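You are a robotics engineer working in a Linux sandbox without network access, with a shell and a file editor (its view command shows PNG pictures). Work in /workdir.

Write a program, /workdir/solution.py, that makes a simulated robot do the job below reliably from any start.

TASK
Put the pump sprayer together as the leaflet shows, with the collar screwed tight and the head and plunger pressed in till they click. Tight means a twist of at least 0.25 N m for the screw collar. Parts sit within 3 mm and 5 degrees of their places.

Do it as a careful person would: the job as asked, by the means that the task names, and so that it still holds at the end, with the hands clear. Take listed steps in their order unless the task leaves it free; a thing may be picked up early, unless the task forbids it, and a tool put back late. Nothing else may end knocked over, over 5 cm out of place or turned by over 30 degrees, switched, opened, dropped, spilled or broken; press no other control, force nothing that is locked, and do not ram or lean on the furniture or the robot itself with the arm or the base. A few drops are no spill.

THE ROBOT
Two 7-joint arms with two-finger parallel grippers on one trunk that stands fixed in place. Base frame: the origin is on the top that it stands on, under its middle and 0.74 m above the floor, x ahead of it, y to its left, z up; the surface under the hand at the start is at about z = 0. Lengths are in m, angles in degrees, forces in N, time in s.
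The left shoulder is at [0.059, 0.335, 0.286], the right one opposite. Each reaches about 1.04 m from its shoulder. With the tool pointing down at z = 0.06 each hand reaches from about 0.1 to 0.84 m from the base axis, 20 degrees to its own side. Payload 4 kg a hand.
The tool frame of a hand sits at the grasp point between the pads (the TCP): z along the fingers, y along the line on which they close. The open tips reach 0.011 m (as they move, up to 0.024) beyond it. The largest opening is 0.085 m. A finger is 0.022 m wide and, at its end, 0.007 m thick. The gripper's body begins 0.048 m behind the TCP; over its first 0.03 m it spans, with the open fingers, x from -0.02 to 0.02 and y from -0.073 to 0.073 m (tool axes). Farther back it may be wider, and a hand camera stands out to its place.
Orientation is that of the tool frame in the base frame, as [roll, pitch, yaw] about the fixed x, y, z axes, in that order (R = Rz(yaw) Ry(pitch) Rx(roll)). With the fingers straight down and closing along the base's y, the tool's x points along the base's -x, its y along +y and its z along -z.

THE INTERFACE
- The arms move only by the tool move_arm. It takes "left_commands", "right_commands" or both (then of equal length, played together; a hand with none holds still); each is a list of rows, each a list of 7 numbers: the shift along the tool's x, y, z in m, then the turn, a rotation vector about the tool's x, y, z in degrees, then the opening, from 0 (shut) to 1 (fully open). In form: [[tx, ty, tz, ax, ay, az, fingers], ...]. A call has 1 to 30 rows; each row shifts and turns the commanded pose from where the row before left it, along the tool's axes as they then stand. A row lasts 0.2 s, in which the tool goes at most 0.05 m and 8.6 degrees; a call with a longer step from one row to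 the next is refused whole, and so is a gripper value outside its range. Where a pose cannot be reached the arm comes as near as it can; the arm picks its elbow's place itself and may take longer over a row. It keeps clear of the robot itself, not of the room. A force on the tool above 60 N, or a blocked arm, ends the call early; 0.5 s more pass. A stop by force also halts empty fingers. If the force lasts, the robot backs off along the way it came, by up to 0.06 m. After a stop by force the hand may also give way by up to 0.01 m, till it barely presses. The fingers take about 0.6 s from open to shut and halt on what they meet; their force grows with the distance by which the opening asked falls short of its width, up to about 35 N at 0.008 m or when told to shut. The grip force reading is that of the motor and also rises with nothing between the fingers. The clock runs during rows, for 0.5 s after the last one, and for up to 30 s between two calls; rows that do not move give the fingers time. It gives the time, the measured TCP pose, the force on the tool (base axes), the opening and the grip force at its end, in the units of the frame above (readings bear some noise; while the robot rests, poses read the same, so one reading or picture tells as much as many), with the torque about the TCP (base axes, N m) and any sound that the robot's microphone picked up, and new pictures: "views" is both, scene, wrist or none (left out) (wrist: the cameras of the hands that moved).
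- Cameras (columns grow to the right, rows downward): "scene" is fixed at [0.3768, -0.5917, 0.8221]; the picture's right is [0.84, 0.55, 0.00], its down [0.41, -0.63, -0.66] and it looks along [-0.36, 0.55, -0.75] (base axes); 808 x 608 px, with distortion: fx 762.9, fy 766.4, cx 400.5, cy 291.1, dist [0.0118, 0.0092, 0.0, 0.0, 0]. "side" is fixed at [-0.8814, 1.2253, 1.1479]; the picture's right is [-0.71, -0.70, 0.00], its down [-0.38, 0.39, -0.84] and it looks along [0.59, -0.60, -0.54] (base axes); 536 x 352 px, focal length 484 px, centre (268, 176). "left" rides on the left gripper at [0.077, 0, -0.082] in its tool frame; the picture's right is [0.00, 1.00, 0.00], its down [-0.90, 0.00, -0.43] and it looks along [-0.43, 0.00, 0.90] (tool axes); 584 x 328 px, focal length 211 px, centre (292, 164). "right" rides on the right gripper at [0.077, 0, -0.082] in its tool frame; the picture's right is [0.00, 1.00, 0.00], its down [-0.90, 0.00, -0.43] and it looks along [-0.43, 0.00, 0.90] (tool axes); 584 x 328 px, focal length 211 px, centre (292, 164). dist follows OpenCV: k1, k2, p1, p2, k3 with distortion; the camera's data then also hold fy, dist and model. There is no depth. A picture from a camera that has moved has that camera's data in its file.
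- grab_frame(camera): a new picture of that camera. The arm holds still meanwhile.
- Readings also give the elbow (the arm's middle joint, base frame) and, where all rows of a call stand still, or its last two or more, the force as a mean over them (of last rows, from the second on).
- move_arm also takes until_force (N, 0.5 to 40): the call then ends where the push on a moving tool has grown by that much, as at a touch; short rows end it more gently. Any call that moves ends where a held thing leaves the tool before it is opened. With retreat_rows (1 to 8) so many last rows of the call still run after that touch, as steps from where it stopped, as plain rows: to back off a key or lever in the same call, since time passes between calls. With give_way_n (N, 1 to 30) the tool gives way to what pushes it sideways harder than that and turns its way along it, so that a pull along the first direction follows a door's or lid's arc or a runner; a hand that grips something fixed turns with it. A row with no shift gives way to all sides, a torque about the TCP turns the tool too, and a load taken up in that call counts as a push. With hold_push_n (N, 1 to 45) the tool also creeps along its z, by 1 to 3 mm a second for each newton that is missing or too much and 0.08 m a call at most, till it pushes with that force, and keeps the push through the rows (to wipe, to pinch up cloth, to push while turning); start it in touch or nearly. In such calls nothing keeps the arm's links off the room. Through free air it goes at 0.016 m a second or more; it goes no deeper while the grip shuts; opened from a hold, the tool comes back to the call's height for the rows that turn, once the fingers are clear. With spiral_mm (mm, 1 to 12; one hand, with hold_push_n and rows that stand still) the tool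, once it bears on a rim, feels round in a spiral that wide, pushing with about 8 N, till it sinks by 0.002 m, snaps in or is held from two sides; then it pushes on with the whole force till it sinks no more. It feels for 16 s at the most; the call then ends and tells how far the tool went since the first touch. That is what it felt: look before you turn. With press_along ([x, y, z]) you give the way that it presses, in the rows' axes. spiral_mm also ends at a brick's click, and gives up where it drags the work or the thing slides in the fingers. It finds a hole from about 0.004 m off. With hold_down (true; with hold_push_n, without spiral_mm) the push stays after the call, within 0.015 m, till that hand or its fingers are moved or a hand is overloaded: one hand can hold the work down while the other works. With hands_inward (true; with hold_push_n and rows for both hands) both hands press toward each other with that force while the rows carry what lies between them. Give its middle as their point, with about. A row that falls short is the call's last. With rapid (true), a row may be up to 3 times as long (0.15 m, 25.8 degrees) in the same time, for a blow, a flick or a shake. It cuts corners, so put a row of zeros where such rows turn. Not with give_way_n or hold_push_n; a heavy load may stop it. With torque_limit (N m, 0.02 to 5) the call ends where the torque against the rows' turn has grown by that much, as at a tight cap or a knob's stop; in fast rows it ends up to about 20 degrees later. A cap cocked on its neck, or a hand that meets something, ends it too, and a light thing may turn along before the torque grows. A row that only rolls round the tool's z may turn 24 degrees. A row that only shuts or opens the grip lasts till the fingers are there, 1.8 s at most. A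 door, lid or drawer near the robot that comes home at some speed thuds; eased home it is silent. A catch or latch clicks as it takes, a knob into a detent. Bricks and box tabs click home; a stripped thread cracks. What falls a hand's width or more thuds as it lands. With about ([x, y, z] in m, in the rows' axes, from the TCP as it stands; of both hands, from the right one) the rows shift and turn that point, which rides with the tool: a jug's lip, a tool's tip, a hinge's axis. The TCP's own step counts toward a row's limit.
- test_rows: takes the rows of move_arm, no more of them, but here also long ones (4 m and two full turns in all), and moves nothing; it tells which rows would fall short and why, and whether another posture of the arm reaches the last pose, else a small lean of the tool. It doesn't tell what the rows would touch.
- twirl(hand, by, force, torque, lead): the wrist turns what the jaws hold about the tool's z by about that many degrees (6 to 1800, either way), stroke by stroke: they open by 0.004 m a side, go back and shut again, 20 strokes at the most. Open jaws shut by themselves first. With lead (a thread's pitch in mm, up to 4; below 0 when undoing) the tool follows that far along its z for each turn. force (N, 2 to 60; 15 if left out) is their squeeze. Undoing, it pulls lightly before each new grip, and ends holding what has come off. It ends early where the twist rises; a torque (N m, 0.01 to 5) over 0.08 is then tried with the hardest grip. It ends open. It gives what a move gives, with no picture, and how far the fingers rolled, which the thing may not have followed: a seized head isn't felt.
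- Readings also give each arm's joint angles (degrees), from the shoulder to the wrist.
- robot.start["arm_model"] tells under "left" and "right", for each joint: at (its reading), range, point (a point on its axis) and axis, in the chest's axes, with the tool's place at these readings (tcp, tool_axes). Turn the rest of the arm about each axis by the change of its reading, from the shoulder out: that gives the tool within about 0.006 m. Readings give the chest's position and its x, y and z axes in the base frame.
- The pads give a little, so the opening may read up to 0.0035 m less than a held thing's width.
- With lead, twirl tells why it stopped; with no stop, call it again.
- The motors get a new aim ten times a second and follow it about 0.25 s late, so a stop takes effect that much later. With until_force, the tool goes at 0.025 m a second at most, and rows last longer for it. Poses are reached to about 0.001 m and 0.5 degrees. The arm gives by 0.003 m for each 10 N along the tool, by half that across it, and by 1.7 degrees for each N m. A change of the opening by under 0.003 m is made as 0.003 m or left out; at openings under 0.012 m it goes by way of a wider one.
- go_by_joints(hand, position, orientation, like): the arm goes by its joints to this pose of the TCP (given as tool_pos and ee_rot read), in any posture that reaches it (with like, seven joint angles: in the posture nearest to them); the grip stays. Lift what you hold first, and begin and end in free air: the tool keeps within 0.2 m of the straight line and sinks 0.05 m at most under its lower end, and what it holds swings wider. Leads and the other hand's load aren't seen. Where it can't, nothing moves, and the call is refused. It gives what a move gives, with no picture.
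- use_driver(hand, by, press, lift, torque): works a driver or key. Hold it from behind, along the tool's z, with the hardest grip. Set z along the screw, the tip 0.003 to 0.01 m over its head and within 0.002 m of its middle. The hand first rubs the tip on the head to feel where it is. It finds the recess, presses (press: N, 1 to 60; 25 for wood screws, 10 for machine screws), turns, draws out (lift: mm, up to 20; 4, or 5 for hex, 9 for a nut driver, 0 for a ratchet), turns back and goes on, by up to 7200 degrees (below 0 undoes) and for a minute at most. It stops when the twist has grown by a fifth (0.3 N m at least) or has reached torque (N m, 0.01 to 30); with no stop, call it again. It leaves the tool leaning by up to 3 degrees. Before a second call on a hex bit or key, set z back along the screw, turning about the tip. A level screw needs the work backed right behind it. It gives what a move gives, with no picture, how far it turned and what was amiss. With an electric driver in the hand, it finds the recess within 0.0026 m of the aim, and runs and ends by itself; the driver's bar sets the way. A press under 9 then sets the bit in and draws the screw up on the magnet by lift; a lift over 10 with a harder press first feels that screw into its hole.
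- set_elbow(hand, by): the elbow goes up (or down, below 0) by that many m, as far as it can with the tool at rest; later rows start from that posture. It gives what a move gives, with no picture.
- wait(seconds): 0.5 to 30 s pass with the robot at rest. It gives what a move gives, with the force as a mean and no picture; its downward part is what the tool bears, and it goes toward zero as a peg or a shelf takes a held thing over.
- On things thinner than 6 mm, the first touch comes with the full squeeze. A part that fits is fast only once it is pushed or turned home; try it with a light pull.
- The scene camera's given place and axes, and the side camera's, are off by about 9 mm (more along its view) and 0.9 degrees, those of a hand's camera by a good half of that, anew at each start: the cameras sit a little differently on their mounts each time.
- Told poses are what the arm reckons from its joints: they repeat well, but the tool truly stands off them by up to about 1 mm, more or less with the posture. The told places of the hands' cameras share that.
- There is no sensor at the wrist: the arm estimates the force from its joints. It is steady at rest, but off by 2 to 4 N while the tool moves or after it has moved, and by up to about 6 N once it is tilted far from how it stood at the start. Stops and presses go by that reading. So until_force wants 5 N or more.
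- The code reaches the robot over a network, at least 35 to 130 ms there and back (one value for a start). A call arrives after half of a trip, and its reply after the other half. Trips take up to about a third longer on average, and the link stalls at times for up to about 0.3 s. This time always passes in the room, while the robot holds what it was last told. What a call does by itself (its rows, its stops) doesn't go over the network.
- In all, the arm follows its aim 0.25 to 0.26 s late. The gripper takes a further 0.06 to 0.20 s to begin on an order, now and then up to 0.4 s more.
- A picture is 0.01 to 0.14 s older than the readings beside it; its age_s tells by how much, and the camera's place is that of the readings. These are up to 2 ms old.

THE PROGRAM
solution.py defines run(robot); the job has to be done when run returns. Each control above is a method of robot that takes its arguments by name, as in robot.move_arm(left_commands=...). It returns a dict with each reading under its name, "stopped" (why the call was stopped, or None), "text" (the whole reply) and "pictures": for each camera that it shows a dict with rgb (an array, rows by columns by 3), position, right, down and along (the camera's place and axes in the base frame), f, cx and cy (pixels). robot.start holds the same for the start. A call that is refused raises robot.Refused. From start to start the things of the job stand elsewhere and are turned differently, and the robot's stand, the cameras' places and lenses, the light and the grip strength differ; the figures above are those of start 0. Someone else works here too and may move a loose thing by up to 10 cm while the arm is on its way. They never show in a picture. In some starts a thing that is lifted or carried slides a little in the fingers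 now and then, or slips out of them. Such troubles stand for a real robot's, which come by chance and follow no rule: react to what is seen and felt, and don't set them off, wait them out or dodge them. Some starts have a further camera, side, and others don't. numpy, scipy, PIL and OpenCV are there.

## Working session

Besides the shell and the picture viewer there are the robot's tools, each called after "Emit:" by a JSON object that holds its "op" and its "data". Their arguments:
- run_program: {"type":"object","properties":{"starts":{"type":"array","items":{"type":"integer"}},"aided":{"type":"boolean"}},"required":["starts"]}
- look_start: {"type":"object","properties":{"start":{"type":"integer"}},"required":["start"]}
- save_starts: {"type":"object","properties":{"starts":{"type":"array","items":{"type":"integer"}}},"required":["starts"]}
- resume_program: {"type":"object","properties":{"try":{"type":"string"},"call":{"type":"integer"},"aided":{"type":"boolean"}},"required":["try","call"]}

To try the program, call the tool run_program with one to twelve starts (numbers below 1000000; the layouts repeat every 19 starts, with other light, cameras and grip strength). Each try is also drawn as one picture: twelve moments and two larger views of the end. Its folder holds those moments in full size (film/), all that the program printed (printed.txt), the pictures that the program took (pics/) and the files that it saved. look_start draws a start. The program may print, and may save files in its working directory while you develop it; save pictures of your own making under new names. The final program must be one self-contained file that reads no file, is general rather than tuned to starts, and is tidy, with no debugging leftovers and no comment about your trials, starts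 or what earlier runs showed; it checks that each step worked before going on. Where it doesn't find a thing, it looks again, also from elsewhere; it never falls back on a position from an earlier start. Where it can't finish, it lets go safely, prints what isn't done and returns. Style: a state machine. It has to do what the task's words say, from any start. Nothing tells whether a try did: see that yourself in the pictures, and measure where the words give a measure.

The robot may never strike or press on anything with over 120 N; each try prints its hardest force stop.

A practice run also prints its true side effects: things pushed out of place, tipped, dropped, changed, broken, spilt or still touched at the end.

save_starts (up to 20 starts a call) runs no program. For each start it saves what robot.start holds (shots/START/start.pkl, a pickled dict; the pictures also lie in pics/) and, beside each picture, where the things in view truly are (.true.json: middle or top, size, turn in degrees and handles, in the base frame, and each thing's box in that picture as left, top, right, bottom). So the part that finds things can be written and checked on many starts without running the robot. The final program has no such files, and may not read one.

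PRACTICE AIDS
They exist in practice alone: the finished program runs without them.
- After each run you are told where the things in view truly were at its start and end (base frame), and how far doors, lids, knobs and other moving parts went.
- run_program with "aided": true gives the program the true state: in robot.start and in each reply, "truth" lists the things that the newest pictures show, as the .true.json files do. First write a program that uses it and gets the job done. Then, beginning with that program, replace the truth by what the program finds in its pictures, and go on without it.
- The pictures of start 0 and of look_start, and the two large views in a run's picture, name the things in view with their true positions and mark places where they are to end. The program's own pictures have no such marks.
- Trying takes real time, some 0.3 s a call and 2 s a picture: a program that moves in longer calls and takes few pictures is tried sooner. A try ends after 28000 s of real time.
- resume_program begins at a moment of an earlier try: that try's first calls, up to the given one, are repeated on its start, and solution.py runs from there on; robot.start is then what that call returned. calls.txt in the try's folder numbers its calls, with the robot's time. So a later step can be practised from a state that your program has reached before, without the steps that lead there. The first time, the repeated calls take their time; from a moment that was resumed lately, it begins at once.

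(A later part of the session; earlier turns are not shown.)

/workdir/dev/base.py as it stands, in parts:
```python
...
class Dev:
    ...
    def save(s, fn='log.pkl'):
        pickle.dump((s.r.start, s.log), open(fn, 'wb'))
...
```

Emit:
{"op": "run_program", "data": {"starts": [812,813,814,815,816,817,818,819,820,821,822,823]}}

```text
start 812: the program ran to its end; ended at 615 s after 183 calls; force stops 0; side effects: none; picture: runs/075_start812/film.png
truly, at the start (base frame, m): neck seal middle [0.13, 0.23, 0.006], turned -97.0 degrees; pump barrel middle [0.23, 0.27, 0.092], turned -90.0 degrees; screw collar middle [0.111, -0.144, 0.011], turned -113.0 degrees; sprayer head middle [0.25, -0.248, 0.025], turned -90.0 degrees; pump plunger middle [0.23, 0.21, 0.099], turned -90.0 degrees; sprayer leaflet middle [0.394, 0.057, 0.133], turned -90.0 degrees; sprayer bottle middle [0.21, 0.0, 0.069], turned -90.0 degrees
truly, at the end (base frame, m): neck seal middle [0.21, 0.0, 0.127], turned -111.0 degrees; pump barrel middle [0.209, 0.0, 0.095], turned -82.0 degrees; screw collar middle [0.21, 0.0, 0.13], turned -97.0 degrees; sprayer head middle [0.209, 0.002, 0.157], turned -90.0 degrees; pump plunger middle [0.209, 0.0, 0.142], turned -121.0 degrees; glass polish tub middle [0.58, 0.52, 0.045], turned -72.0 degrees
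The sprayer is assembled.

start 813: the program ran to its end; ended at 651 s after 185 calls; force stops 0; side effects: none; picture: runs/075_start813/film.png
truly, at the start (base frame, m): neck seal middle [0.152, 0.093, 0.006], turned -56.0 degrees; pump barrel middle [0.23, 0.22, 0.092], turned -90.0 degrees; screw collar middle [0.05, -0.132, 0.011], turned -96.0 degrees; sprayer head middle [0.25, -0.298, 0.025], turned -90.0 degrees; pump plunger middle [0.23, 0.16, 0.099], turned -90.0 degrees; sprayer leaflet middle [0.418, -0.058, 0.133], turned -81.0 degrees; sprayer bottle middle [0.21, -0.05, 0.069], turned -90.0 degrees
truly, at the end (base frame, m): neck seal middle [0.21, -0.05, 0.127], turned -69.0 degrees; pump barrel middle [0.211, -0.049, 0.095], turned -83.0 degrees; screw collar middle [0.21, -0.05, 0.13], turned -74.0 degrees; sprayer head middle [0.211, -0.047, 0.157], turned -90.0 degrees; pump plunger middle [0.211, -0.049, 0.142], turned -121.0 degrees
The sprayer is assembled.

start 814: the program ran to its end; ended at 648 s after 197 calls; force stops 0; side effects: none; picture: runs/075_start814/film.png
truly, at the start (base frame, m): neck seal middle [0.038, 0.217, 0.006], turned -113.0 degrees; pump barrel middle [0.23, 0.27, 0.092], turned -90.0 degrees; screw collar middle [0.034, -0.193, 0.011], turned -76.0 degrees; sprayer head middle [0.25, -0.248, 0.025], turned -90.0 degrees; pump plunger middle [0.23, 0.21, 0.099], turned -90.0 degrees; sprayer leaflet middle [0.451, -0.062, 0.133], turned -73.0 degrees; glass polish tub middle [0.58, 0.52, 0.045], turned -72.0 degrees; sprayer bottle middle [0.21, 0.0, 0.069], turned -90.0 degrees
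truly, at the end (base frame, m): neck seal middle [0.21, 0.0, 0.127], turned -136.0 degrees; pump barrel middle [0.209, 0.0, 0.095], turned -89.0 degrees; screw collar middle [0.21, 0.0, 0.13], turned -55.0 degrees; sprayer head middle [0.209, 0.002, 0.157], turned -90.0 degrees; pump plunger middle [0.209, 0.0, 0.142], turned -130.0 degrees; glass polish tub middle [0.58, 0.52, 0.045], turned -72.0 degrees
lift (head): it has slipped out of the fingers
The sprayer is assembled.

start 815: the program ran to its end; ended at 656 s after 194 calls; force stops 0; side effects: none; picture: runs/075_start815/film.png
truly, at the start (base frame, m): neck seal middle [0.141, 0.185, 0.006], turned -93.0 degrees; pump barrel middle [0.23, 0.27, 0.092], turned -90.0 degrees; screw collar middle [0.166, -0.161, 0.011], turned -62.0 degrees; sprayer head middle [0.25, -0.248, 0.025], turned -90.0 degrees; pump plunger middle [0.23, 0.21, 0.099], turned -90.0 degrees; sprayer leaflet middle [0.479, -0.026, 0.133], turned -71.0 degrees; sprayer bottle middle [0.21, 0.0, 0.069], turned -90.0 degrees
truly, at the end (base frame, m): neck seal middle [0.21, 0.0, 0.127], turned -101.0 degrees; pump barrel middle [0.21, 0.0, 0.095], turned -90.0 degrees; screw collar middle [0.21, 0.0, 0.13], turned -41.0 degrees; sprayer head middle [0.21, 0.002, 0.156], turned -90.0 degrees; pump plunger middle [0.21, 0.0, 0.142], turned -120.0 degrees; glass polish tub middle [0.58, 0.52, 0.045], turned -72.0 degrees
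approach (collar): it is not where it was last seen
The sprayer is assembled.

start 816: the program ran to its end; ended at 615 s after 186 calls; force stops 0; side effects: none; picture: runs/075_start816/film.png
truly, at the start (base frame, m): neck seal middle [0.039, 0.197, 0.006], turned -101.0 degrees; pump barrel middle [0.23, 0.27, 0.092], turned -90.0 degrees; screw collar middle [0.089, -0.16, 0.011], turned -78.0 degrees; sprayer head middle [0.25, -0.248, 0.025], turned -90.0 degrees; pump plunger middle [0.23, 0.21, 0.099], turned -90.0 degrees; sprayer leaflet middle [0.453, 0.074, 0.133], turned -109.0 degrees; sprayer bottle middle [0.21, 0.0, 0.069], turned -90.0 degrees
truly, at the end (base frame, m): neck seal middle [0.211, -0.001, 0.127], turned -124.0 degrees; pump barrel middle [0.211, -0.001, 0.095], turned -83.0 degrees; screw collar middle [0.21, 0.0, 0.13], turned -62.0 degrees; sprayer head middle [0.211, 0.001, 0.157], turned -90.0 degrees; pump plunger middle [0.211, -0.001, 0.142], turned -120.0 degrees; glass polish tub middle [0.58, 0.52, 0.045], turned -72.0 degrees
take (seal): it is not where it was last seen
The sprayer is assembled.

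start 817: the program ran to its end; ended at 629 s after 185 calls; force stops 0; side effects: none; picture: runs/075_start817/film.png
truly, at the start (base frame, m): neck seal middle [0.061, 0.23, 0.006], turned -125.0 degrees; pump barrel middle [0.18, 0.32, 0.092], turned -90.0 degrees; screw collar middle [0.074, -0.215, 0.011], turned -102.0 degrees; sprayer head middle [0.2, -0.198, 0.025], turned -90.0 degrees; pump plunger middle [0.18, 0.26, 0.099], turned -90.0 degrees; sprayer leaflet middle [0.372, -0.073, 0.133], turned -87.0 degrees; glass polish tub middle [0.53, 0.57, 0.045], turned -72.0 degrees; sprayer bottle middle [0.16, 0.05, 0.069], turned -90.0 degrees
truly, at the end (base frame, m): pump barrel middle [0.159, 0.051, 0.095], turned -90.0 degrees; screw collar middle [0.16, 0.05, 0.13], turned -105.0 degrees; sprayer head middle [0.159, 0.053, 0.157], turned -90.0 degrees; pump plunger middle [0.159, 0.051, 0.142], turned -100.0 degrees; glass polish tub middle [0.53, 0.57, 0.045], turned -72.0 degrees
The sprayer is assembled.

start 818: the program ran to its end; ended at 628 s after 188 calls; force stops 0; side effects: none; picture: runs/075_start818/film.png
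truly, at the start (base frame, m): neck seal middle [0.095, 0.188, 0.006], turned -88.0 degrees; pump barrel middle [0.23, 0.27, 0.092], turned -90.0 degrees; screw collar middle [0.131, -0.245, 0.011], turned -59.0 degrees; sprayer head middle [0.25, -0.248, 0.025], turned -90.0 degrees; pump plunger middle [0.23, 0.21, 0.099], turned -90.0 degrees; sprayer leaflet middle [0.476, -0.063, 0.133], turned -97.0 degrees; glass polish tub middle [0.58, 0.52, 0.045], turned -72.0 degrees; sprayer bottle middle [0.21, 0.0, 0.069], turned -90.0 degrees
truly, at the end (base frame, m): neck seal middle [0.21, -0.001, 0.127], turned -101.0 degrees; pump barrel middle [0.21, 0.0, 0.095], turned -90.0 degrees; screw collar middle [0.21, 0.0, 0.13], turned -65.0 degrees; sprayer head middle [0.21, 0.002, 0.157], turned -90.0 degrees; pump plunger middle [0.21, 0.0, 0.142], turned -121.0 degrees; glass polish tub middle [0.58, 0.52, 0.045], turned -72.0 degrees
take (collar): it is not where it was last seen
The sprayer is assembled.

start 819: the program ran to its end; ended at 594 s after 175 calls; force stops 0; side effects: none; picture: runs/075_start819/film.png
truly, at the start (base frame, m): neck seal middle [0.111, 0.189, 0.006], turned -61.0 degrees; pump barrel middle [0.23, 0.27, 0.092], turned -90.0 degrees; screw collar middle [0.132, -0.137, 0.011], turned -85.0 degrees; sprayer head middle [0.25, -0.248, 0.025], turned -90.0 degrees; pump plunger middle [0.23, 0.21, 0.099], turned -90.0 degrees; sprayer leaflet middle [0.483, -0.043, 0.133], turned -74.0 degrees; sprayer bottle middle [0.21, 0.0, 0.069], turned -90.0 degrees; glass polish tub middle [0.58, 0.52, 0.045], turned -72.0 degrees
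truly, at the end (base frame, m): neck seal middle [0.21, -0.001, 0.127], turned -87.0 degrees; pump barrel middle [0.211, 0.0, 0.095], turned -90.0 degrees; screw collar middle [0.21, 0.0, 0.13], turned -92.0 degrees; sprayer head middle [0.211, 0.002, 0.157], turned -90.0 degrees; pump plunger middle [0.211, 0.0, 0.142], turned -120.0 degrees
The sprayer is assembled.

start 820: the program ran to its end; ended at 976 s after 272 calls; force stops 0; side effects: none; picture: runs/075_start820/film.png
truly, at the start (base frame, m): neck seal middle [0.215, 0.111, 0.006], turned -83.0 degrees; pump barrel middle [0.23, 0.27, 0.092], turned -90.0 degrees; screw collar middle [0.162, -0.128, 0.011], turned -128.0 degrees; sprayer head middle [0.25, -0.248, 0.025], turned -90.0 degrees; pump plunger middle [0.23, 0.21, 0.099], turned -90.0 degrees; sprayer leaflet middle [0.472, -0.028, 0.133], turned -99.0 degrees; sprayer bottle middle [0.21, 0.0, 0.069], turned -90.0 degrees
truly, at the end (base frame, m): neck seal middle [0.21, -0.001, 0.127], turned -82.0 degrees; pump barrel middle [0.21, -0.001, 0.095], turned -72.0 degrees; screw collar middle [0.21, 0.0, 0.13], turned -130.0 degrees; sprayer head middle [0.21, 0.001, 0.156], turned -90.0 degrees; pump plunger middle [0.21, -0.001, 0.142], turned -120.0 degrees; glass polish tub middle [0.58, 0.52, 0.045], turned -72.0 degrees
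carry (barrel): a move was cut short: stopped (right hand): the held thing left the tool; the commanded pose is now the measured one
lift (barrel): it has slipped out of the fingers
The sprayer is assembled.

start 821: the program ran to its end; ended at 605 s after 174 calls; force stops 0; side effects: none; picture: runs/075_start821/film.png
truly, at the start (base frame, m): neck seal middle [0.162, 0.144, 0.006], turned -112.0 degrees; pump barrel middle [0.23, 0.27, 0.092], turned -90.0 degrees; screw collar middle [0.011, -0.11, 0.011], turned -68.0 degrees; sprayer head middle [0.25, -0.248, 0.025], turned -90.0 degrees; pump plunger middle [0.23, 0.21, 0.099], turned -90.0 degrees; sprayer leaflet middle [0.501, -0.122, 0.133], turned -81.0 degrees; sprayer bottle middle [0.21, 0.0, 0.069], turned -90.0 degrees
truly, at the end (base frame, m): neck seal middle [0.21, -0.001, 0.127], turned -122.0 degrees; pump barrel middle [0.211, -0.002, 0.095], turned -87.0 degrees; screw collar middle [0.21, 0.0, 0.13], turned -45.0 degrees; sprayer head middle [0.211, 0.0, 0.157], turned -90.0 degrees; pump plunger middle [0.211, -0.002, 0.142], turned -120.0 degrees; glass polish tub middle [0.58, 0.52, 0.045], turned -72.0 degrees
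The sprayer is assembled.

start 822: the program ran to its end; ended at 590 s after 173 calls; force stops 0; side effects: none; picture: runs/075_start822/film.png
truly, at the start (base frame, m): neck seal middle [0.032, 0.084, 0.006], turned -73.0 degrees; pump barrel middle [0.23, 0.27, 0.092], turned -90.0 degrees; screw collar middle [0.072, -0.177, 0.011], turned -78.0 degrees; sprayer head middle [0.25, -0.248, 0.025], turned -90.0 degrees; pump plunger middle [0.23, 0.21, 0.099], turned -90.0 degrees; sprayer leaflet middle [0.443, 0.076, 0.133], turned -91.0 degrees; sprayer bottle middle [0.21, 0.0, 0.069], turned -90.0 degrees
truly, at the end (base frame, m): pump barrel middle [0.21, 0.0, 0.095], turned -84.0 degrees; screw collar middle [0.21, 0.0, 0.13], turned -63.0 degrees; sprayer head middle [0.21, 0.002, 0.157], turned -91.0 degrees; pump plunger middle [0.21, 0.0, 0.142], turned -121.0 degrees; glass polish tub middle [0.58, 0.52, 0.045], turned -72.0 degrees
The sprayer is assembled.

start 823: the program ran to its end; ended at 597 s after 175 calls; force stops 0; side effects: none; picture: runs/075_start823/film.png
truly, at the start (base frame, m): neck seal middle [0.095, 0.065, 0.006], turned -108.0 degrees; pump barrel middle [0.23, 0.27, 0.092], turned -90.0 degrees; screw collar middle [0.103, -0.151, 0.011], turned -61.0 degrees; sprayer head middle [0.25, -0.248, 0.025], turned -90.0 degrees; pump plunger middle [0.23, 0.21, 0.099], turned -90.0 degrees; sprayer leaflet middle [0.447, 0.098, 0.133], turned -98.0 degrees; sprayer bottle middle [0.21, 0.0, 0.069], turned -90.0 degrees
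truly, at the end (base frame, m): neck seal middle [0.209, -0.001, 0.127], turned -120.0 degrees; pump barrel middle [0.21, -0.001, 0.095], turned -85.0 degrees; screw collar middle [0.21, 0.0, 0.13], turned -46.0 degrees; sprayer head middle [0.209, 0.001, 0.157], turned -90.0 degrees; pump plunger middle [0.21, -0.001, 0.142], turned -121.0 degrees; glass polish tub middle [0.58, 0.52, 0.045], turned -72.0 degrees
The sprayer is assembled.
```

View /workdir/runs/075_start820/film.png

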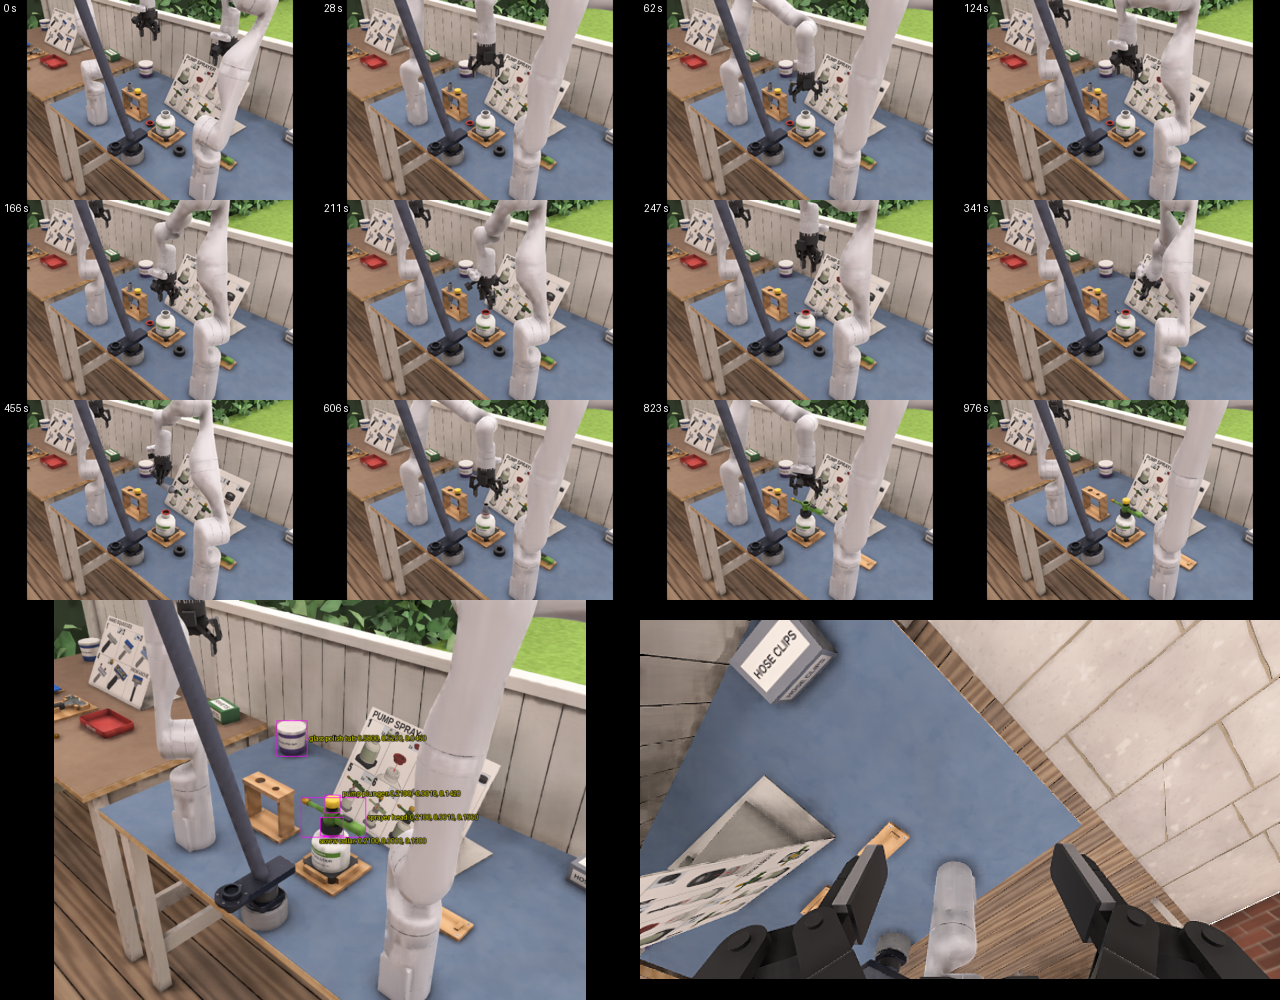

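```bash
cd /workdir; ls runs/075_start820 runs/075_start820/pics | head -120 | tr '\n' ' '; cat runs/075_start820/printed.txt; sed -n 55,175p runs/075_start820/calls.txt | awk '{printf "%s:%s:%s ",$1,$2,substr($4,1,2)}'
```

```text
runs/075_start820: calls.txt film film.png pics printed.txt solution.py  runs/075_start820/pics: 000_left.json 000_left.png 000_right.json 000_right.png 000_scene.json 000_scene.png 000_side.json 000_side.png 009_left.json 009_left.png 012_left.json 012_left.png 015_left.json 015_left.png 018_left.json 018_left.png 020_left.json 020_left.png 023_left.json 023_left.png 026_left.json 026_left.png 033_right.json 033_right.png 036_right.json 036_right.png 039_right.json 039_right.png 042_right.json 042_right.png 045_right.json 045_right.png 048_right.json 048_right.png 053_right.json 053_right.png 057_right.json 057_right.png 072_right.json 072_right.png 075_right.json 075_right.png 080_right.json 080_right.png 083_right.json 083_right.png 095_right.json 095_right.png 097_right.json 097_right.png 100_right.json 100_right.png 102_right.json 102_right.png 105_right.json 105_right.png 110_right.json 110_right.png 113_right.json 113_right.png 122_right.json 122_right.png 125_right.json 125_right.png 127_right.json 127_right.png 131_right.json 131_right.png 133_right.json 133_right.png 137_right.json 137_right.png 140_right.json 140_right.png 157_right.json 157_right.png 159_right.json 159_right.png 161_right.json 161_right.png 168_left.json 168_left.png 171_left.json 171_left.png 178_left.json 178_left.png 188_left.json 188_left.png 191_left.json 191_left.png 196_left.json 196_left.png 199_left.json 199_left.png 205_left.json 205_left.png 216_left.json 216_left.png 218_left.json 218_left.png 232_left.json 232_left.png 235_left.json 235_left.png 238_left.json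 238_left.png 241_left.json 241_left.png 246_left.json 246_left.png 249_left.json carry (barrel): a move was cut short: stopped (right hand): the held thing left the tool; the commanded pose is now the measured one
lift (barrel): it has slipped out of the fingers
The sprayer is assembled.
55:211.7:mo 56:215.7:mo 57:219.0:go 58:222.0:go 59:222.8:mo 60:224.1:mo 61:226.2:mo 62:227.0:mo 63:228.6:mo 64:234.8:mo 65:236.0:mo 66:238.5:go 67:240.2:go 68:241.6:mo 69:242.9:mo 70:247.3:go 71:248.8:mo 72:249.6:mo 73:257.9:go 74:258.7:mo 75:275.0:go 76:275.9:mo 77:282.8:go 78:283.6:mo 79:290.7:go 80:291.5:mo 81:322.9:mo 82:325.6:go 83:328.2:go 84:329.1:mo 85:330.6:mo 86:332.7:mo 87:333.5:mo 88:335.2:mo 89:338.1:mo 90:339.5:mo 91:341.0:mo 92:346.7:go 93:352.2:go 94:353.6:mo 95:354.4:mo 96:362.8:go 97:363.6:mo 98:379.6:go 99:380.5:mo 100:387.4:go 101:388.4:mo 102:389.2:mo 103:396.2:go 104:397.1:mo 105:428.7:mo 106:434.4:go 107:435.3:mo 108:436.5:mo 109:438.5:mo 110:439.4:mo 111:441.0:mo 112:447.0:mo 113:454.6:mo 114:464.2:go 115:465.6:mo 116:467.9:mo 117:469.1:mo 118:470.3:mo 119:472.0:mo 120:473.2:mo 121:474.7:mo 122:475.9:mo 123:490.5:go 124:492.1:mo 125:493.0:mo 126:500.0:go 127:500.8:mo 128:507.8:go 129:508.6:mo 130:540.2:mo 131:544.1:go 132:548.0:go 133:549.5:mo 134:552.9:go 135:553.8:mo 136:555.1:mo 137:557.1:mo 138:558.0:mo 139:559.6:mo 140:565.6:mo 141:570.9:go 142:575.9:go 143:577.0:mo 144:577.8:mo 145:579.2:mo 146:580.2:mo 147:583.0:mo 148:586.7:mo 149:588.1:mo 150:589.3:mo 151:592.9:go 152:594.0:mo 153:595.4:mo 154:596.2:mo 155:606.2:go 156:607.0:mo 157:610.5:mo 158:611.6:mo 159:616.8:go 160:617.9:mo 161:618.7:mo 162:619.8:mo 163:621.9:mo 164:622.7:mo 165:624.5:mo 166:627.5:mo 167:628.7:mo 168:630.6:go 169:631.6:mo 170:632.5:mo 171:634.0:mo 172:635.1:mo 173:636.5:mo 174:638.0:mo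 175:639.7:mo 
```

```bash
cd /workdir; python - <<'E'
from PIL import Image,ImageDraw
import glob
fs=[f for f in sorted(glob.glob('runs/075_start820/pics/*_right.png')) if 95<=int(f.split('/')[-1][:3])<=161]
W,H=438,246
im=Image.new('RGB',(W*4,H*((len(fs)+3)//4)))
for i,f in enumerate(fs):
    a=Image.open(f).convert('RGB').resize((W,H));ImageDraw.Draw(a).text((3,3),f.split('/')[-1],fill=(255,255,0));im.paste(a,(i%4*W,i//4*H))
im.save('v/a.png')
E
```

```text
(no output)
```

View /workdir/v/a.png

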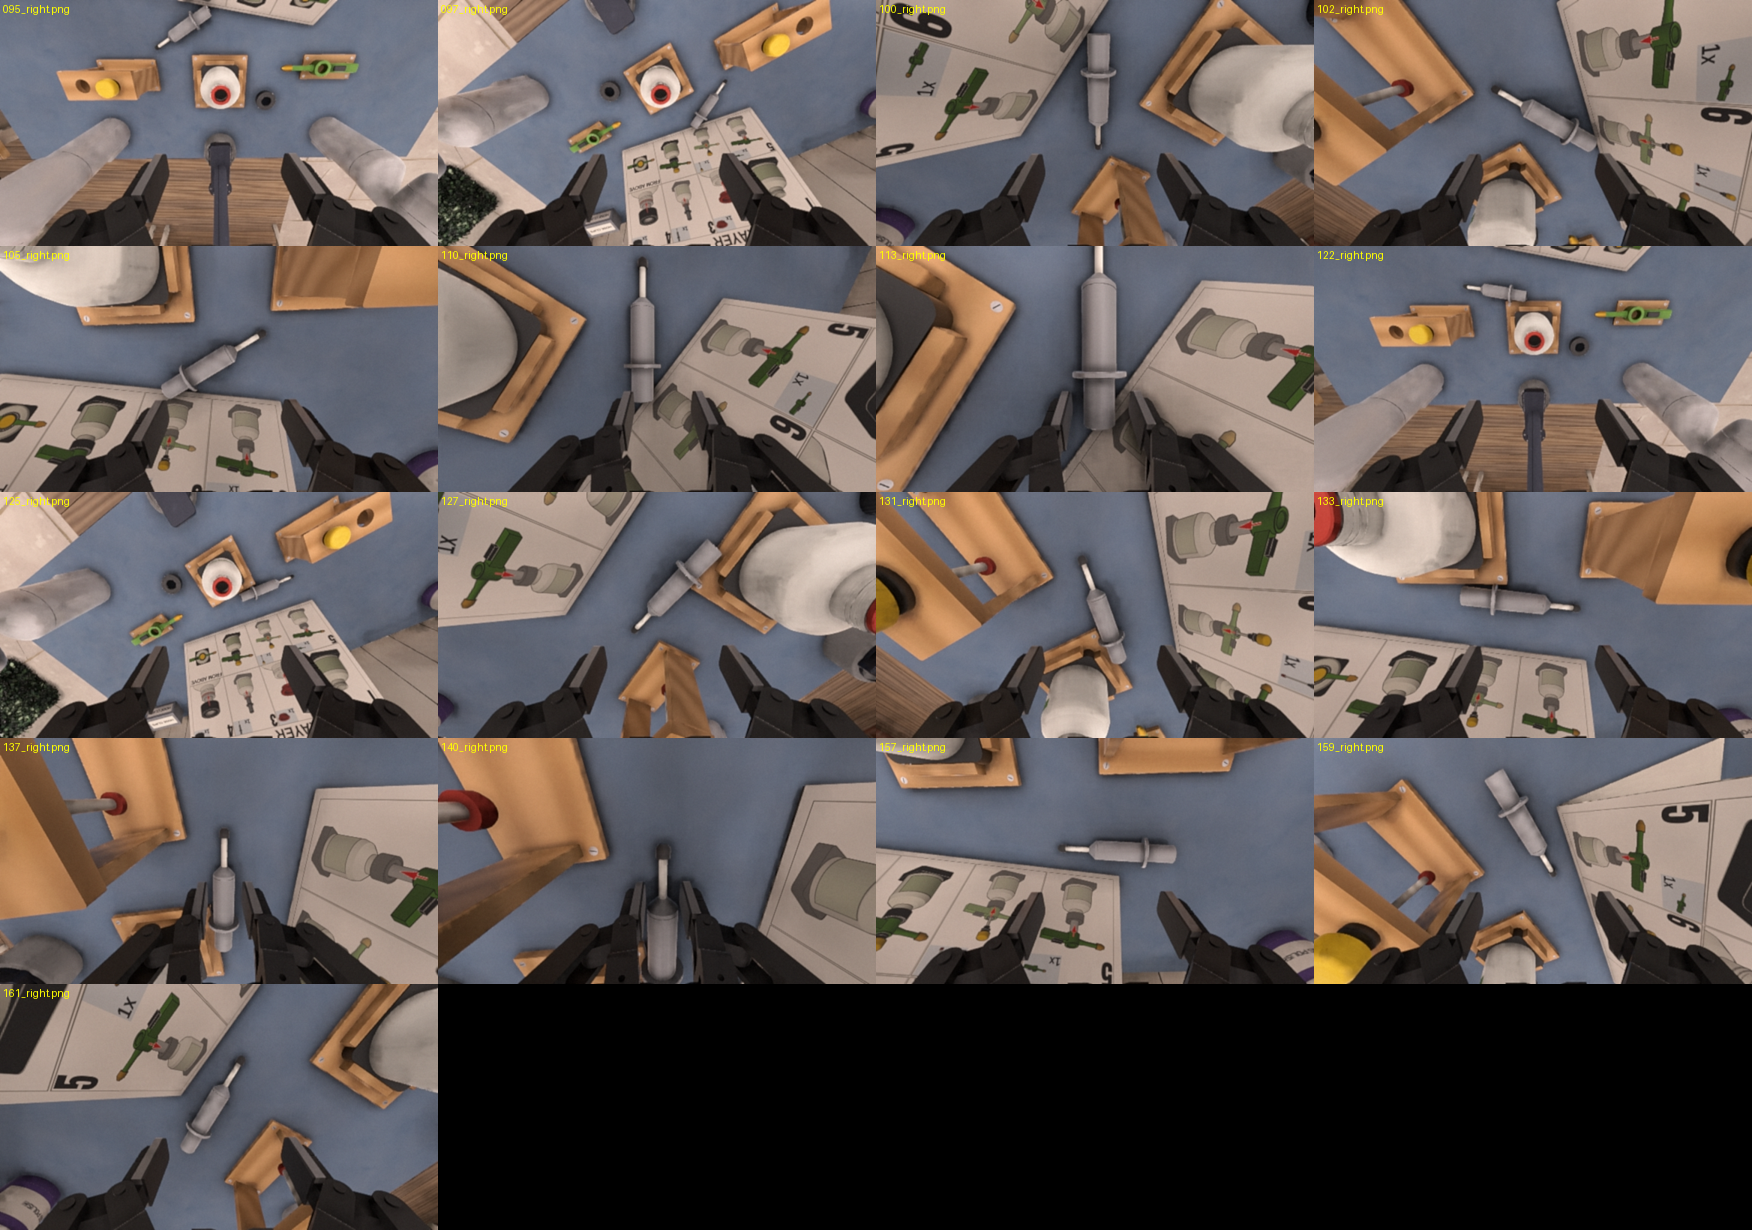

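Emit:
{"op": "run_program", "data": {"starts": [41000,41001,41002,41003,41004,41005,41006,41007,41008,41009,41010,41011]}}

```text
start 41000: the program ran to its end; ended at 582 s after 176 calls; force stops 0; side effects: none; picture: runs/076_start41000/film.png
truly, at the start (base frame, m): neck seal middle [0.141, 0.185, 0.006], turned -93.0 degrees; pump barrel middle [0.23, 0.27, 0.092], turned -90.0 degrees; screw collar middle [0.166, -0.161, 0.011], turned -62.0 degrees; sprayer head middle [0.25, -0.248, 0.025], turned -90.0 degrees; pump plunger middle [0.23, 0.21, 0.099], turned -90.0 degrees; sprayer leaflet middle [0.479, -0.026, 0.133], turned -71.0 degrees; glass polish tub middle [0.58, 0.52, 0.045], turned -72.0 degrees; sprayer bottle middle [0.21, 0.0, 0.069], turned -90.0 degrees
truly, at the end (base frame, m): neck seal middle [0.209, -0.001, 0.127], turned -89.0 degrees; pump barrel middle [0.209, -0.001, 0.095], turned -89.0 degrees; screw collar middle [0.21, 0.0, 0.13], turned -66.0 degrees; sprayer head middle [0.209, 0.001, 0.157], turned -90.0 degrees; pump plunger middle [0.209, -0.001, 0.142], turned -128.0 degrees; glass polish tub middle [0.58, 0.52, 0.045], turned -72.0 degrees
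The sprayer is assembled.

start 41001: the program ran to its end; ended at 620 s after 183 calls; force stops 0; side effects: none; picture: runs/076_start41001/film.png
truly, at the start (base frame, m): neck seal middle [0.039, 0.197, 0.006], turned -101.0 degrees; pump barrel middle [0.23, 0.27, 0.092], turned -90.0 degrees; screw collar middle [0.089, -0.16, 0.011], turned -78.0 degrees; sprayer head middle [0.25, -0.248, 0.025], turned -90.0 degrees; pump plunger middle [0.23, 0.21, 0.099], turned -90.0 degrees; sprayer leaflet middle [0.453, 0.074, 0.133], turned -109.0 degrees; sprayer bottle middle [0.21, 0.0, 0.069], turned -90.0 degrees
truly, at the end (base frame, m): neck seal middle [0.21, -0.001, 0.127], turned -124.0 degrees; pump barrel middle [0.21, 0.0, 0.095], turned -90.0 degrees; screw collar middle [0.21, 0.0, 0.13], turned -63.0 degrees; sprayer head middle [0.21, 0.002, 0.157], turned -90.0 degrees; pump plunger middle [0.21, 0.0, 0.142], turned -119.0 degrees; glass polish tub middle [0.58, 0.52, 0.045], turned -72.0 degrees
The sprayer is assembled.

start 41002: the program ran to its end; ended at 654 s after 197 calls; force stops 0; side effects: none; picture: runs/076_start41002/film.png
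truly, at the start (base frame, m): neck seal middle [0.061, 0.23, 0.006], turned -125.0 degrees; pump barrel middle [0.18, 0.32, 0.092], turned -90.0 degrees; screw collar middle [0.074, -0.215, 0.011], turned -102.0 degrees; sprayer head middle [0.2, -0.198, 0.025], turned -90.0 degrees; pump plunger middle [0.18, 0.26, 0.099], turned -90.0 degrees; sprayer leaflet middle [0.372, -0.073, 0.133], turned -87.0 degrees; sprayer bottle middle [0.16, 0.05, 0.069], turned -90.0 degrees; glass polish tub middle [0.53, 0.57, 0.045], turned -72.0 degrees
truly, at the end (base frame, m): pump barrel middle [0.161, 0.049, 0.095], turned -88.0 degrees; screw collar middle [0.16, 0.05, 0.13], turned -105.0 degrees; sprayer head middle [0.161, 0.051, 0.157], turned -90.0 degrees; pump plunger middle [0.161, 0.049, 0.142], turned -100.0 degrees; glass polish tub middle [0.53, 0.57, 0.045], turned -72.0 degrees
The sprayer is assembled.

start 41003: the program ran to its end; ended at 561 s after 170 calls; force stops 0; side effects: none; picture: runs/076_start41003/film.png
truly, at the start (base frame, m): neck seal middle [0.095, 0.188, 0.006], turned -88.0 degrees; pump barrel middle [0.23, 0.27, 0.092], turned -90.0 degrees; screw collar middle [0.131, -0.245, 0.011], turned -59.0 degrees; sprayer head middle [0.25, -0.248, 0.025], turned -90.0 degrees; pump plunger middle [0.23, 0.21, 0.099], turned -90.0 degrees; sprayer leaflet middle [0.476, -0.063, 0.133], turned -97.0 degrees; sprayer bottle middle [0.21, 0.0, 0.069], turned -90.0 degrees; glass polish tub middle [0.58, 0.52, 0.045], turned -72.0 degrees
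truly, at the end (base frame, m): neck seal middle [0.211, 0.0, 0.127], turned -126.0 degrees; pump barrel middle [0.212, 0.0, 0.095], turned -89.0 degrees; screw collar middle [0.21, 0.0, 0.13], turned -64.0 degrees; sprayer head middle [0.212, 0.002, 0.157], turned -92.0 degrees; pump plunger middle [0.212, 0.0, 0.142], turned -120.0 degrees; glass polish tub middle [0.58, 0.52, 0.045], turned -72.0 degrees
The sprayer is assembled.

start 41004: the program ran to its end; ended at 569 s after 173 calls; force stops 0; side effects: none; picture: runs/076_start41004/film.png
truly, at the start (base frame, m): neck seal middle [0.111, 0.189, 0.006], turned -61.0 degrees; pump barrel middle [0.23, 0.27, 0.092], turned -90.0 degrees; screw collar middle [0.132, -0.137, 0.011], turned -85.0 degrees; sprayer head middle [0.25, -0.248, 0.025], turned -90.0 degrees; pump plunger middle [0.23, 0.21, 0.099], turned -90.0 degrees; sprayer leaflet middle [0.483, -0.043, 0.133], turned -74.0 degrees; sprayer bottle middle [0.21, 0.0, 0.069], turned -90.0 degrees; glass polish tub middle [0.58, 0.52, 0.045], turned -72.0 degrees
truly, at the end (base frame, m): neck seal middle [0.21, 0.0, 0.127], turned -90.0 degrees; pump barrel middle [0.211, 0.0, 0.095], turned -89.0 degrees; screw collar middle [0.21, 0.0, 0.13], turned -92.0 degrees; sprayer head middle [0.211, 0.002, 0.157], turned -90.0 degrees; pump plunger middle [0.211, 0.0, 0.142], turned -120.0 degrees; glass polish tub middle [0.58, 0.52, 0.045], turned -72.0 degrees
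The sprayer is assembled.

start 41005: the program ran to its end; ended at 580 s after 176 calls; force stops 0; side effects: none; picture: runs/076_start41005/film.png
truly, at the start (base frame, m): neck seal middle [0.215, 0.111, 0.006], turned -83.0 degrees; pump barrel middle [0.23, 0.27, 0.092], turned -90.0 degrees; screw collar middle [0.162, -0.128, 0.011], turned -128.0 degrees; sprayer head middle [0.25, -0.248, 0.025], turned -90.0 degrees; pump plunger middle [0.23, 0.21, 0.099], turned -90.0 degrees; sprayer leaflet middle [0.472, -0.028, 0.133], turned -99.0 degrees; sprayer bottle middle [0.21, 0.0, 0.069], turned -90.0 degrees
truly, at the end (base frame, m): neck seal middle [0.211, 0.001, 0.127], turned -90.0 degrees; pump barrel middle [0.211, 0.001, 0.095], turned -85.0 degrees; screw collar middle [0.21, 0.0, 0.13], turned -131.0 degrees; sprayer head middle [0.21, 0.003, 0.156], turned -90.0 degrees; pump plunger middle [0.211, 0.001, 0.142], turned -120.0 degrees; glass polish tub middle [0.58, 0.52, 0.045], turned -72.0 degrees
The sprayer is assembled.

start 41006: the program ran to its end; ended at 585 s after 173 calls; force stops 0; side effects: none; picture: runs/076_start41006/film.png
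truly, at the start (base frame, m): neck seal middle [0.162, 0.144, 0.006], turned -112.0 degrees; pump barrel middle [0.23, 0.27, 0.092], turned -90.0 degrees; screw collar middle [0.011, -0.11, 0.011], turned -68.0 degrees; sprayer head middle [0.25, -0.248, 0.025], turned -90.0 degrees; pump plunger middle [0.23, 0.21, 0.099], turned -90.0 degrees; sprayer leaflet middle [0.501, -0.122, 0.133], turned -81.0 degrees; sprayer bottle middle [0.21, 0.0, 0.069], turned -90.0 degrees
truly, at the end (base frame, m): neck seal middle [0.211, 0.0, 0.127], turned -125.0 degrees; pump barrel middle [0.211, 0.0, 0.095], turned -84.0 degrees; screw collar middle [0.21, 0.0, 0.13], turned -64.0 degrees; sprayer head middle [0.211, 0.002, 0.157], turned -90.0 degrees; pump plunger middle [0.211, 0.0, 0.142], turned -120.0 degrees; glass polish tub middle [0.58, 0.52, 0.045], turned -72.0 degrees
The sprayer is assembled.

start 41007: the program ran to its end; ended at 724 s after 229 calls; force stops 0; side effects: none; picture: runs/076_start41007/film.png
truly, at the start (base frame, m): neck seal middle [0.032, 0.084, 0.006], turned -73.0 degrees; pump barrel middle [0.23, 0.27, 0.092], turned -90.0 degrees; screw collar middle [0.072, -0.177, 0.011], turned -78.0 degrees; sprayer head middle [0.25, -0.248, 0.025], turned -90.0 degrees; pump plunger middle [0.23, 0.21, 0.099], turned -90.0 degrees; sprayer leaflet middle [0.443, 0.076, 0.133], turned -91.0 degrees; sprayer bottle middle [0.21, 0.0, 0.069], turned -90.0 degrees
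truly, at the end (base frame, m): pump barrel middle [0.209, -0.001, 0.095], turned -114.0 degrees; screw collar middle [0.21, 0.0, 0.13], turned -63.0 degrees; sprayer head middle [0.21, 0.001, 0.156], turned -90.0 degrees; pump plunger middle [0.209, -0.001, 0.142], turned -125.0 degrees; glass polish tub middle [0.58, 0.52, 0.045], turned -72.0 degrees
carry (barrel): a move was cut short: stopped in row 2 (right hand): the held thing left the tool; the commanded pose is now the measured one
lift (head): it has slipped out of the fingers
fit (plunger): it does not find its hole
The sprayer is assembled.

start 41008: the program ran to its end; ended at 567 s after 172 calls; force stops 0; side effects: none; picture: runs/076_start41008/film.png
truly, at the start (base frame, m): neck seal middle [0.095, 0.065, 0.006], turned -108.0 degrees; pump barrel middle [0.23, 0.27, 0.092], turned -90.0 degrees; screw collar middle [0.103, -0.151, 0.011], turned -61.0 degrees; sprayer head middle [0.25, -0.248, 0.025], turned -90.0 degrees; pump plunger middle [0.23, 0.21, 0.099], turned -90.0 degrees; sprayer leaflet middle [0.447, 0.098, 0.133], turned -98.0 degrees; sprayer bottle middle [0.21, 0.0, 0.069], turned -90.0 degrees
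truly, at the end (base frame, m): neck seal middle [0.21, 0.001, 0.127], turned -130.0 degrees; pump barrel middle [0.211, 0.001, 0.095], turned -90.0 degrees; screw collar middle [0.21, 0.0, 0.13], turned -41.0 degrees; sprayer head middle [0.211, 0.003, 0.157], turned -90.0 degrees; pump plunger middle [0.211, 0.001, 0.142], turned -124.0 degrees; glass polish tub middle [0.58, 0.52, 0.045], turned -72.0 degrees
The sprayer is assembled.

start 41009: the program ran to its end; ended at 617 s after 183 calls; force stops 0; side effects: none; picture: runs/076_start41009/film.png
truly, at the start (base frame, m): neck seal middle [0.212, 0.108, 0.006], turned -67.0 degrees; pump barrel middle [0.23, 0.27, 0.092], turned -90.0 degrees; screw collar middle [0.013, -0.108, 0.011], turned -66.0 degrees; sprayer head middle [0.25, -0.248, 0.025], turned -90.0 degrees; pump plunger middle [0.23, 0.21, 0.099], turned -90.0 degrees; sprayer leaflet middle [0.481, 0.056, 0.133], turned -101.0 degrees; sprayer bottle middle [0.21, 0.0, 0.069], turned -90.0 degrees
truly, at the end (base frame, m): neck seal middle [0.209, 0.0, 0.127], turned -78.0 degrees; pump barrel middle [0.209, 0.0, 0.095], turned -87.0 degrees; screw collar middle [0.21, 0.0, 0.13], turned -45.0 degrees; sprayer head middle [0.208, 0.002, 0.157], turned -90.0 degrees; pump plunger middle [0.209, 0.0, 0.142], turned -121.0 degrees; glass polish tub middle [0.58, 0.52, 0.045], turned -72.0 degrees
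The sprayer is assembled.

start 41010: the program ran to its end; ended at 611 s after 192 calls; force stops 0; side effects: none; picture: runs/076_start41010/film.png
truly, at the start (base frame, m): neck seal middle [0.081, 0.244, 0.006], turned -93.0 degrees; pump barrel middle [0.23, 0.27, 0.092], turned -90.0 degrees; screw collar middle [0.089, -0.197, 0.011], turned -69.0 degrees; sprayer head middle [0.25, -0.248, 0.025], turned -90.0 degrees; pump plunger middle [0.23, 0.21, 0.099], turned -90.0 degrees; sprayer leaflet middle [0.467, -0.084, 0.133], turned -70.0 degrees; sprayer bottle middle [0.21, 0.0, 0.069], turned -90.0 degrees
truly, at the end (base frame, m): neck seal middle [0.21, -0.001, 0.127], turned -113.0 degrees; pump barrel middle [0.211, -0.002, 0.095], turned -90.0 degrees; screw collar middle [0.21, 0.0, 0.13], turned -52.0 degrees; sprayer head middle [0.211, 0.0, 0.156], turned -90.0 degrees; pump plunger middle [0.211, -0.002, 0.142], turned -121.0 degrees; glass polish tub middle [0.58, 0.52, 0.045], turned -72.0 degrees
take (seal): it is not where it was last seen
The sprayer is assembled.

start 41011: the program ran to its end; ended at 561 s after 173 calls; force stops 0; side effects: none; picture: runs/076_start41011/film.png
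truly, at the start (base frame, m): neck seal middle [0.145, 0.13, 0.006], turned -110.0 degrees; pump barrel middle [0.23, 0.17, 0.092], turned -90.0 degrees; screw collar middle [0.036, -0.176, 0.011], turned -91.0 degrees; sprayer head middle [0.25, -0.348, 0.025], turned -90.0 degrees; pump plunger middle [0.23, 0.11, 0.099], turned -90.0 degrees; sprayer leaflet middle [0.503, -0.011, 0.133], turned -98.0 degrees; sprayer bottle middle [0.21, -0.1, 0.069], turned -90.0 degrees; glass polish tub middle [0.58, 0.42, 0.045], turned -72.0 degrees
truly, at the end (base frame, m): neck seal middle [0.209, -0.1, 0.127], turned -139.0 degrees; pump barrel middle [0.209, -0.1, 0.095], turned -91.0 degrees; screw collar middle [0.21, -0.1, 0.13], turned -70.0 degrees; sprayer head middle [0.209, -0.098, 0.157], turned -90.0 degrees; pump plunger middle [0.209, -0.1, 0.142], turned -101.0 degrees
The sprayer is assembled.
```

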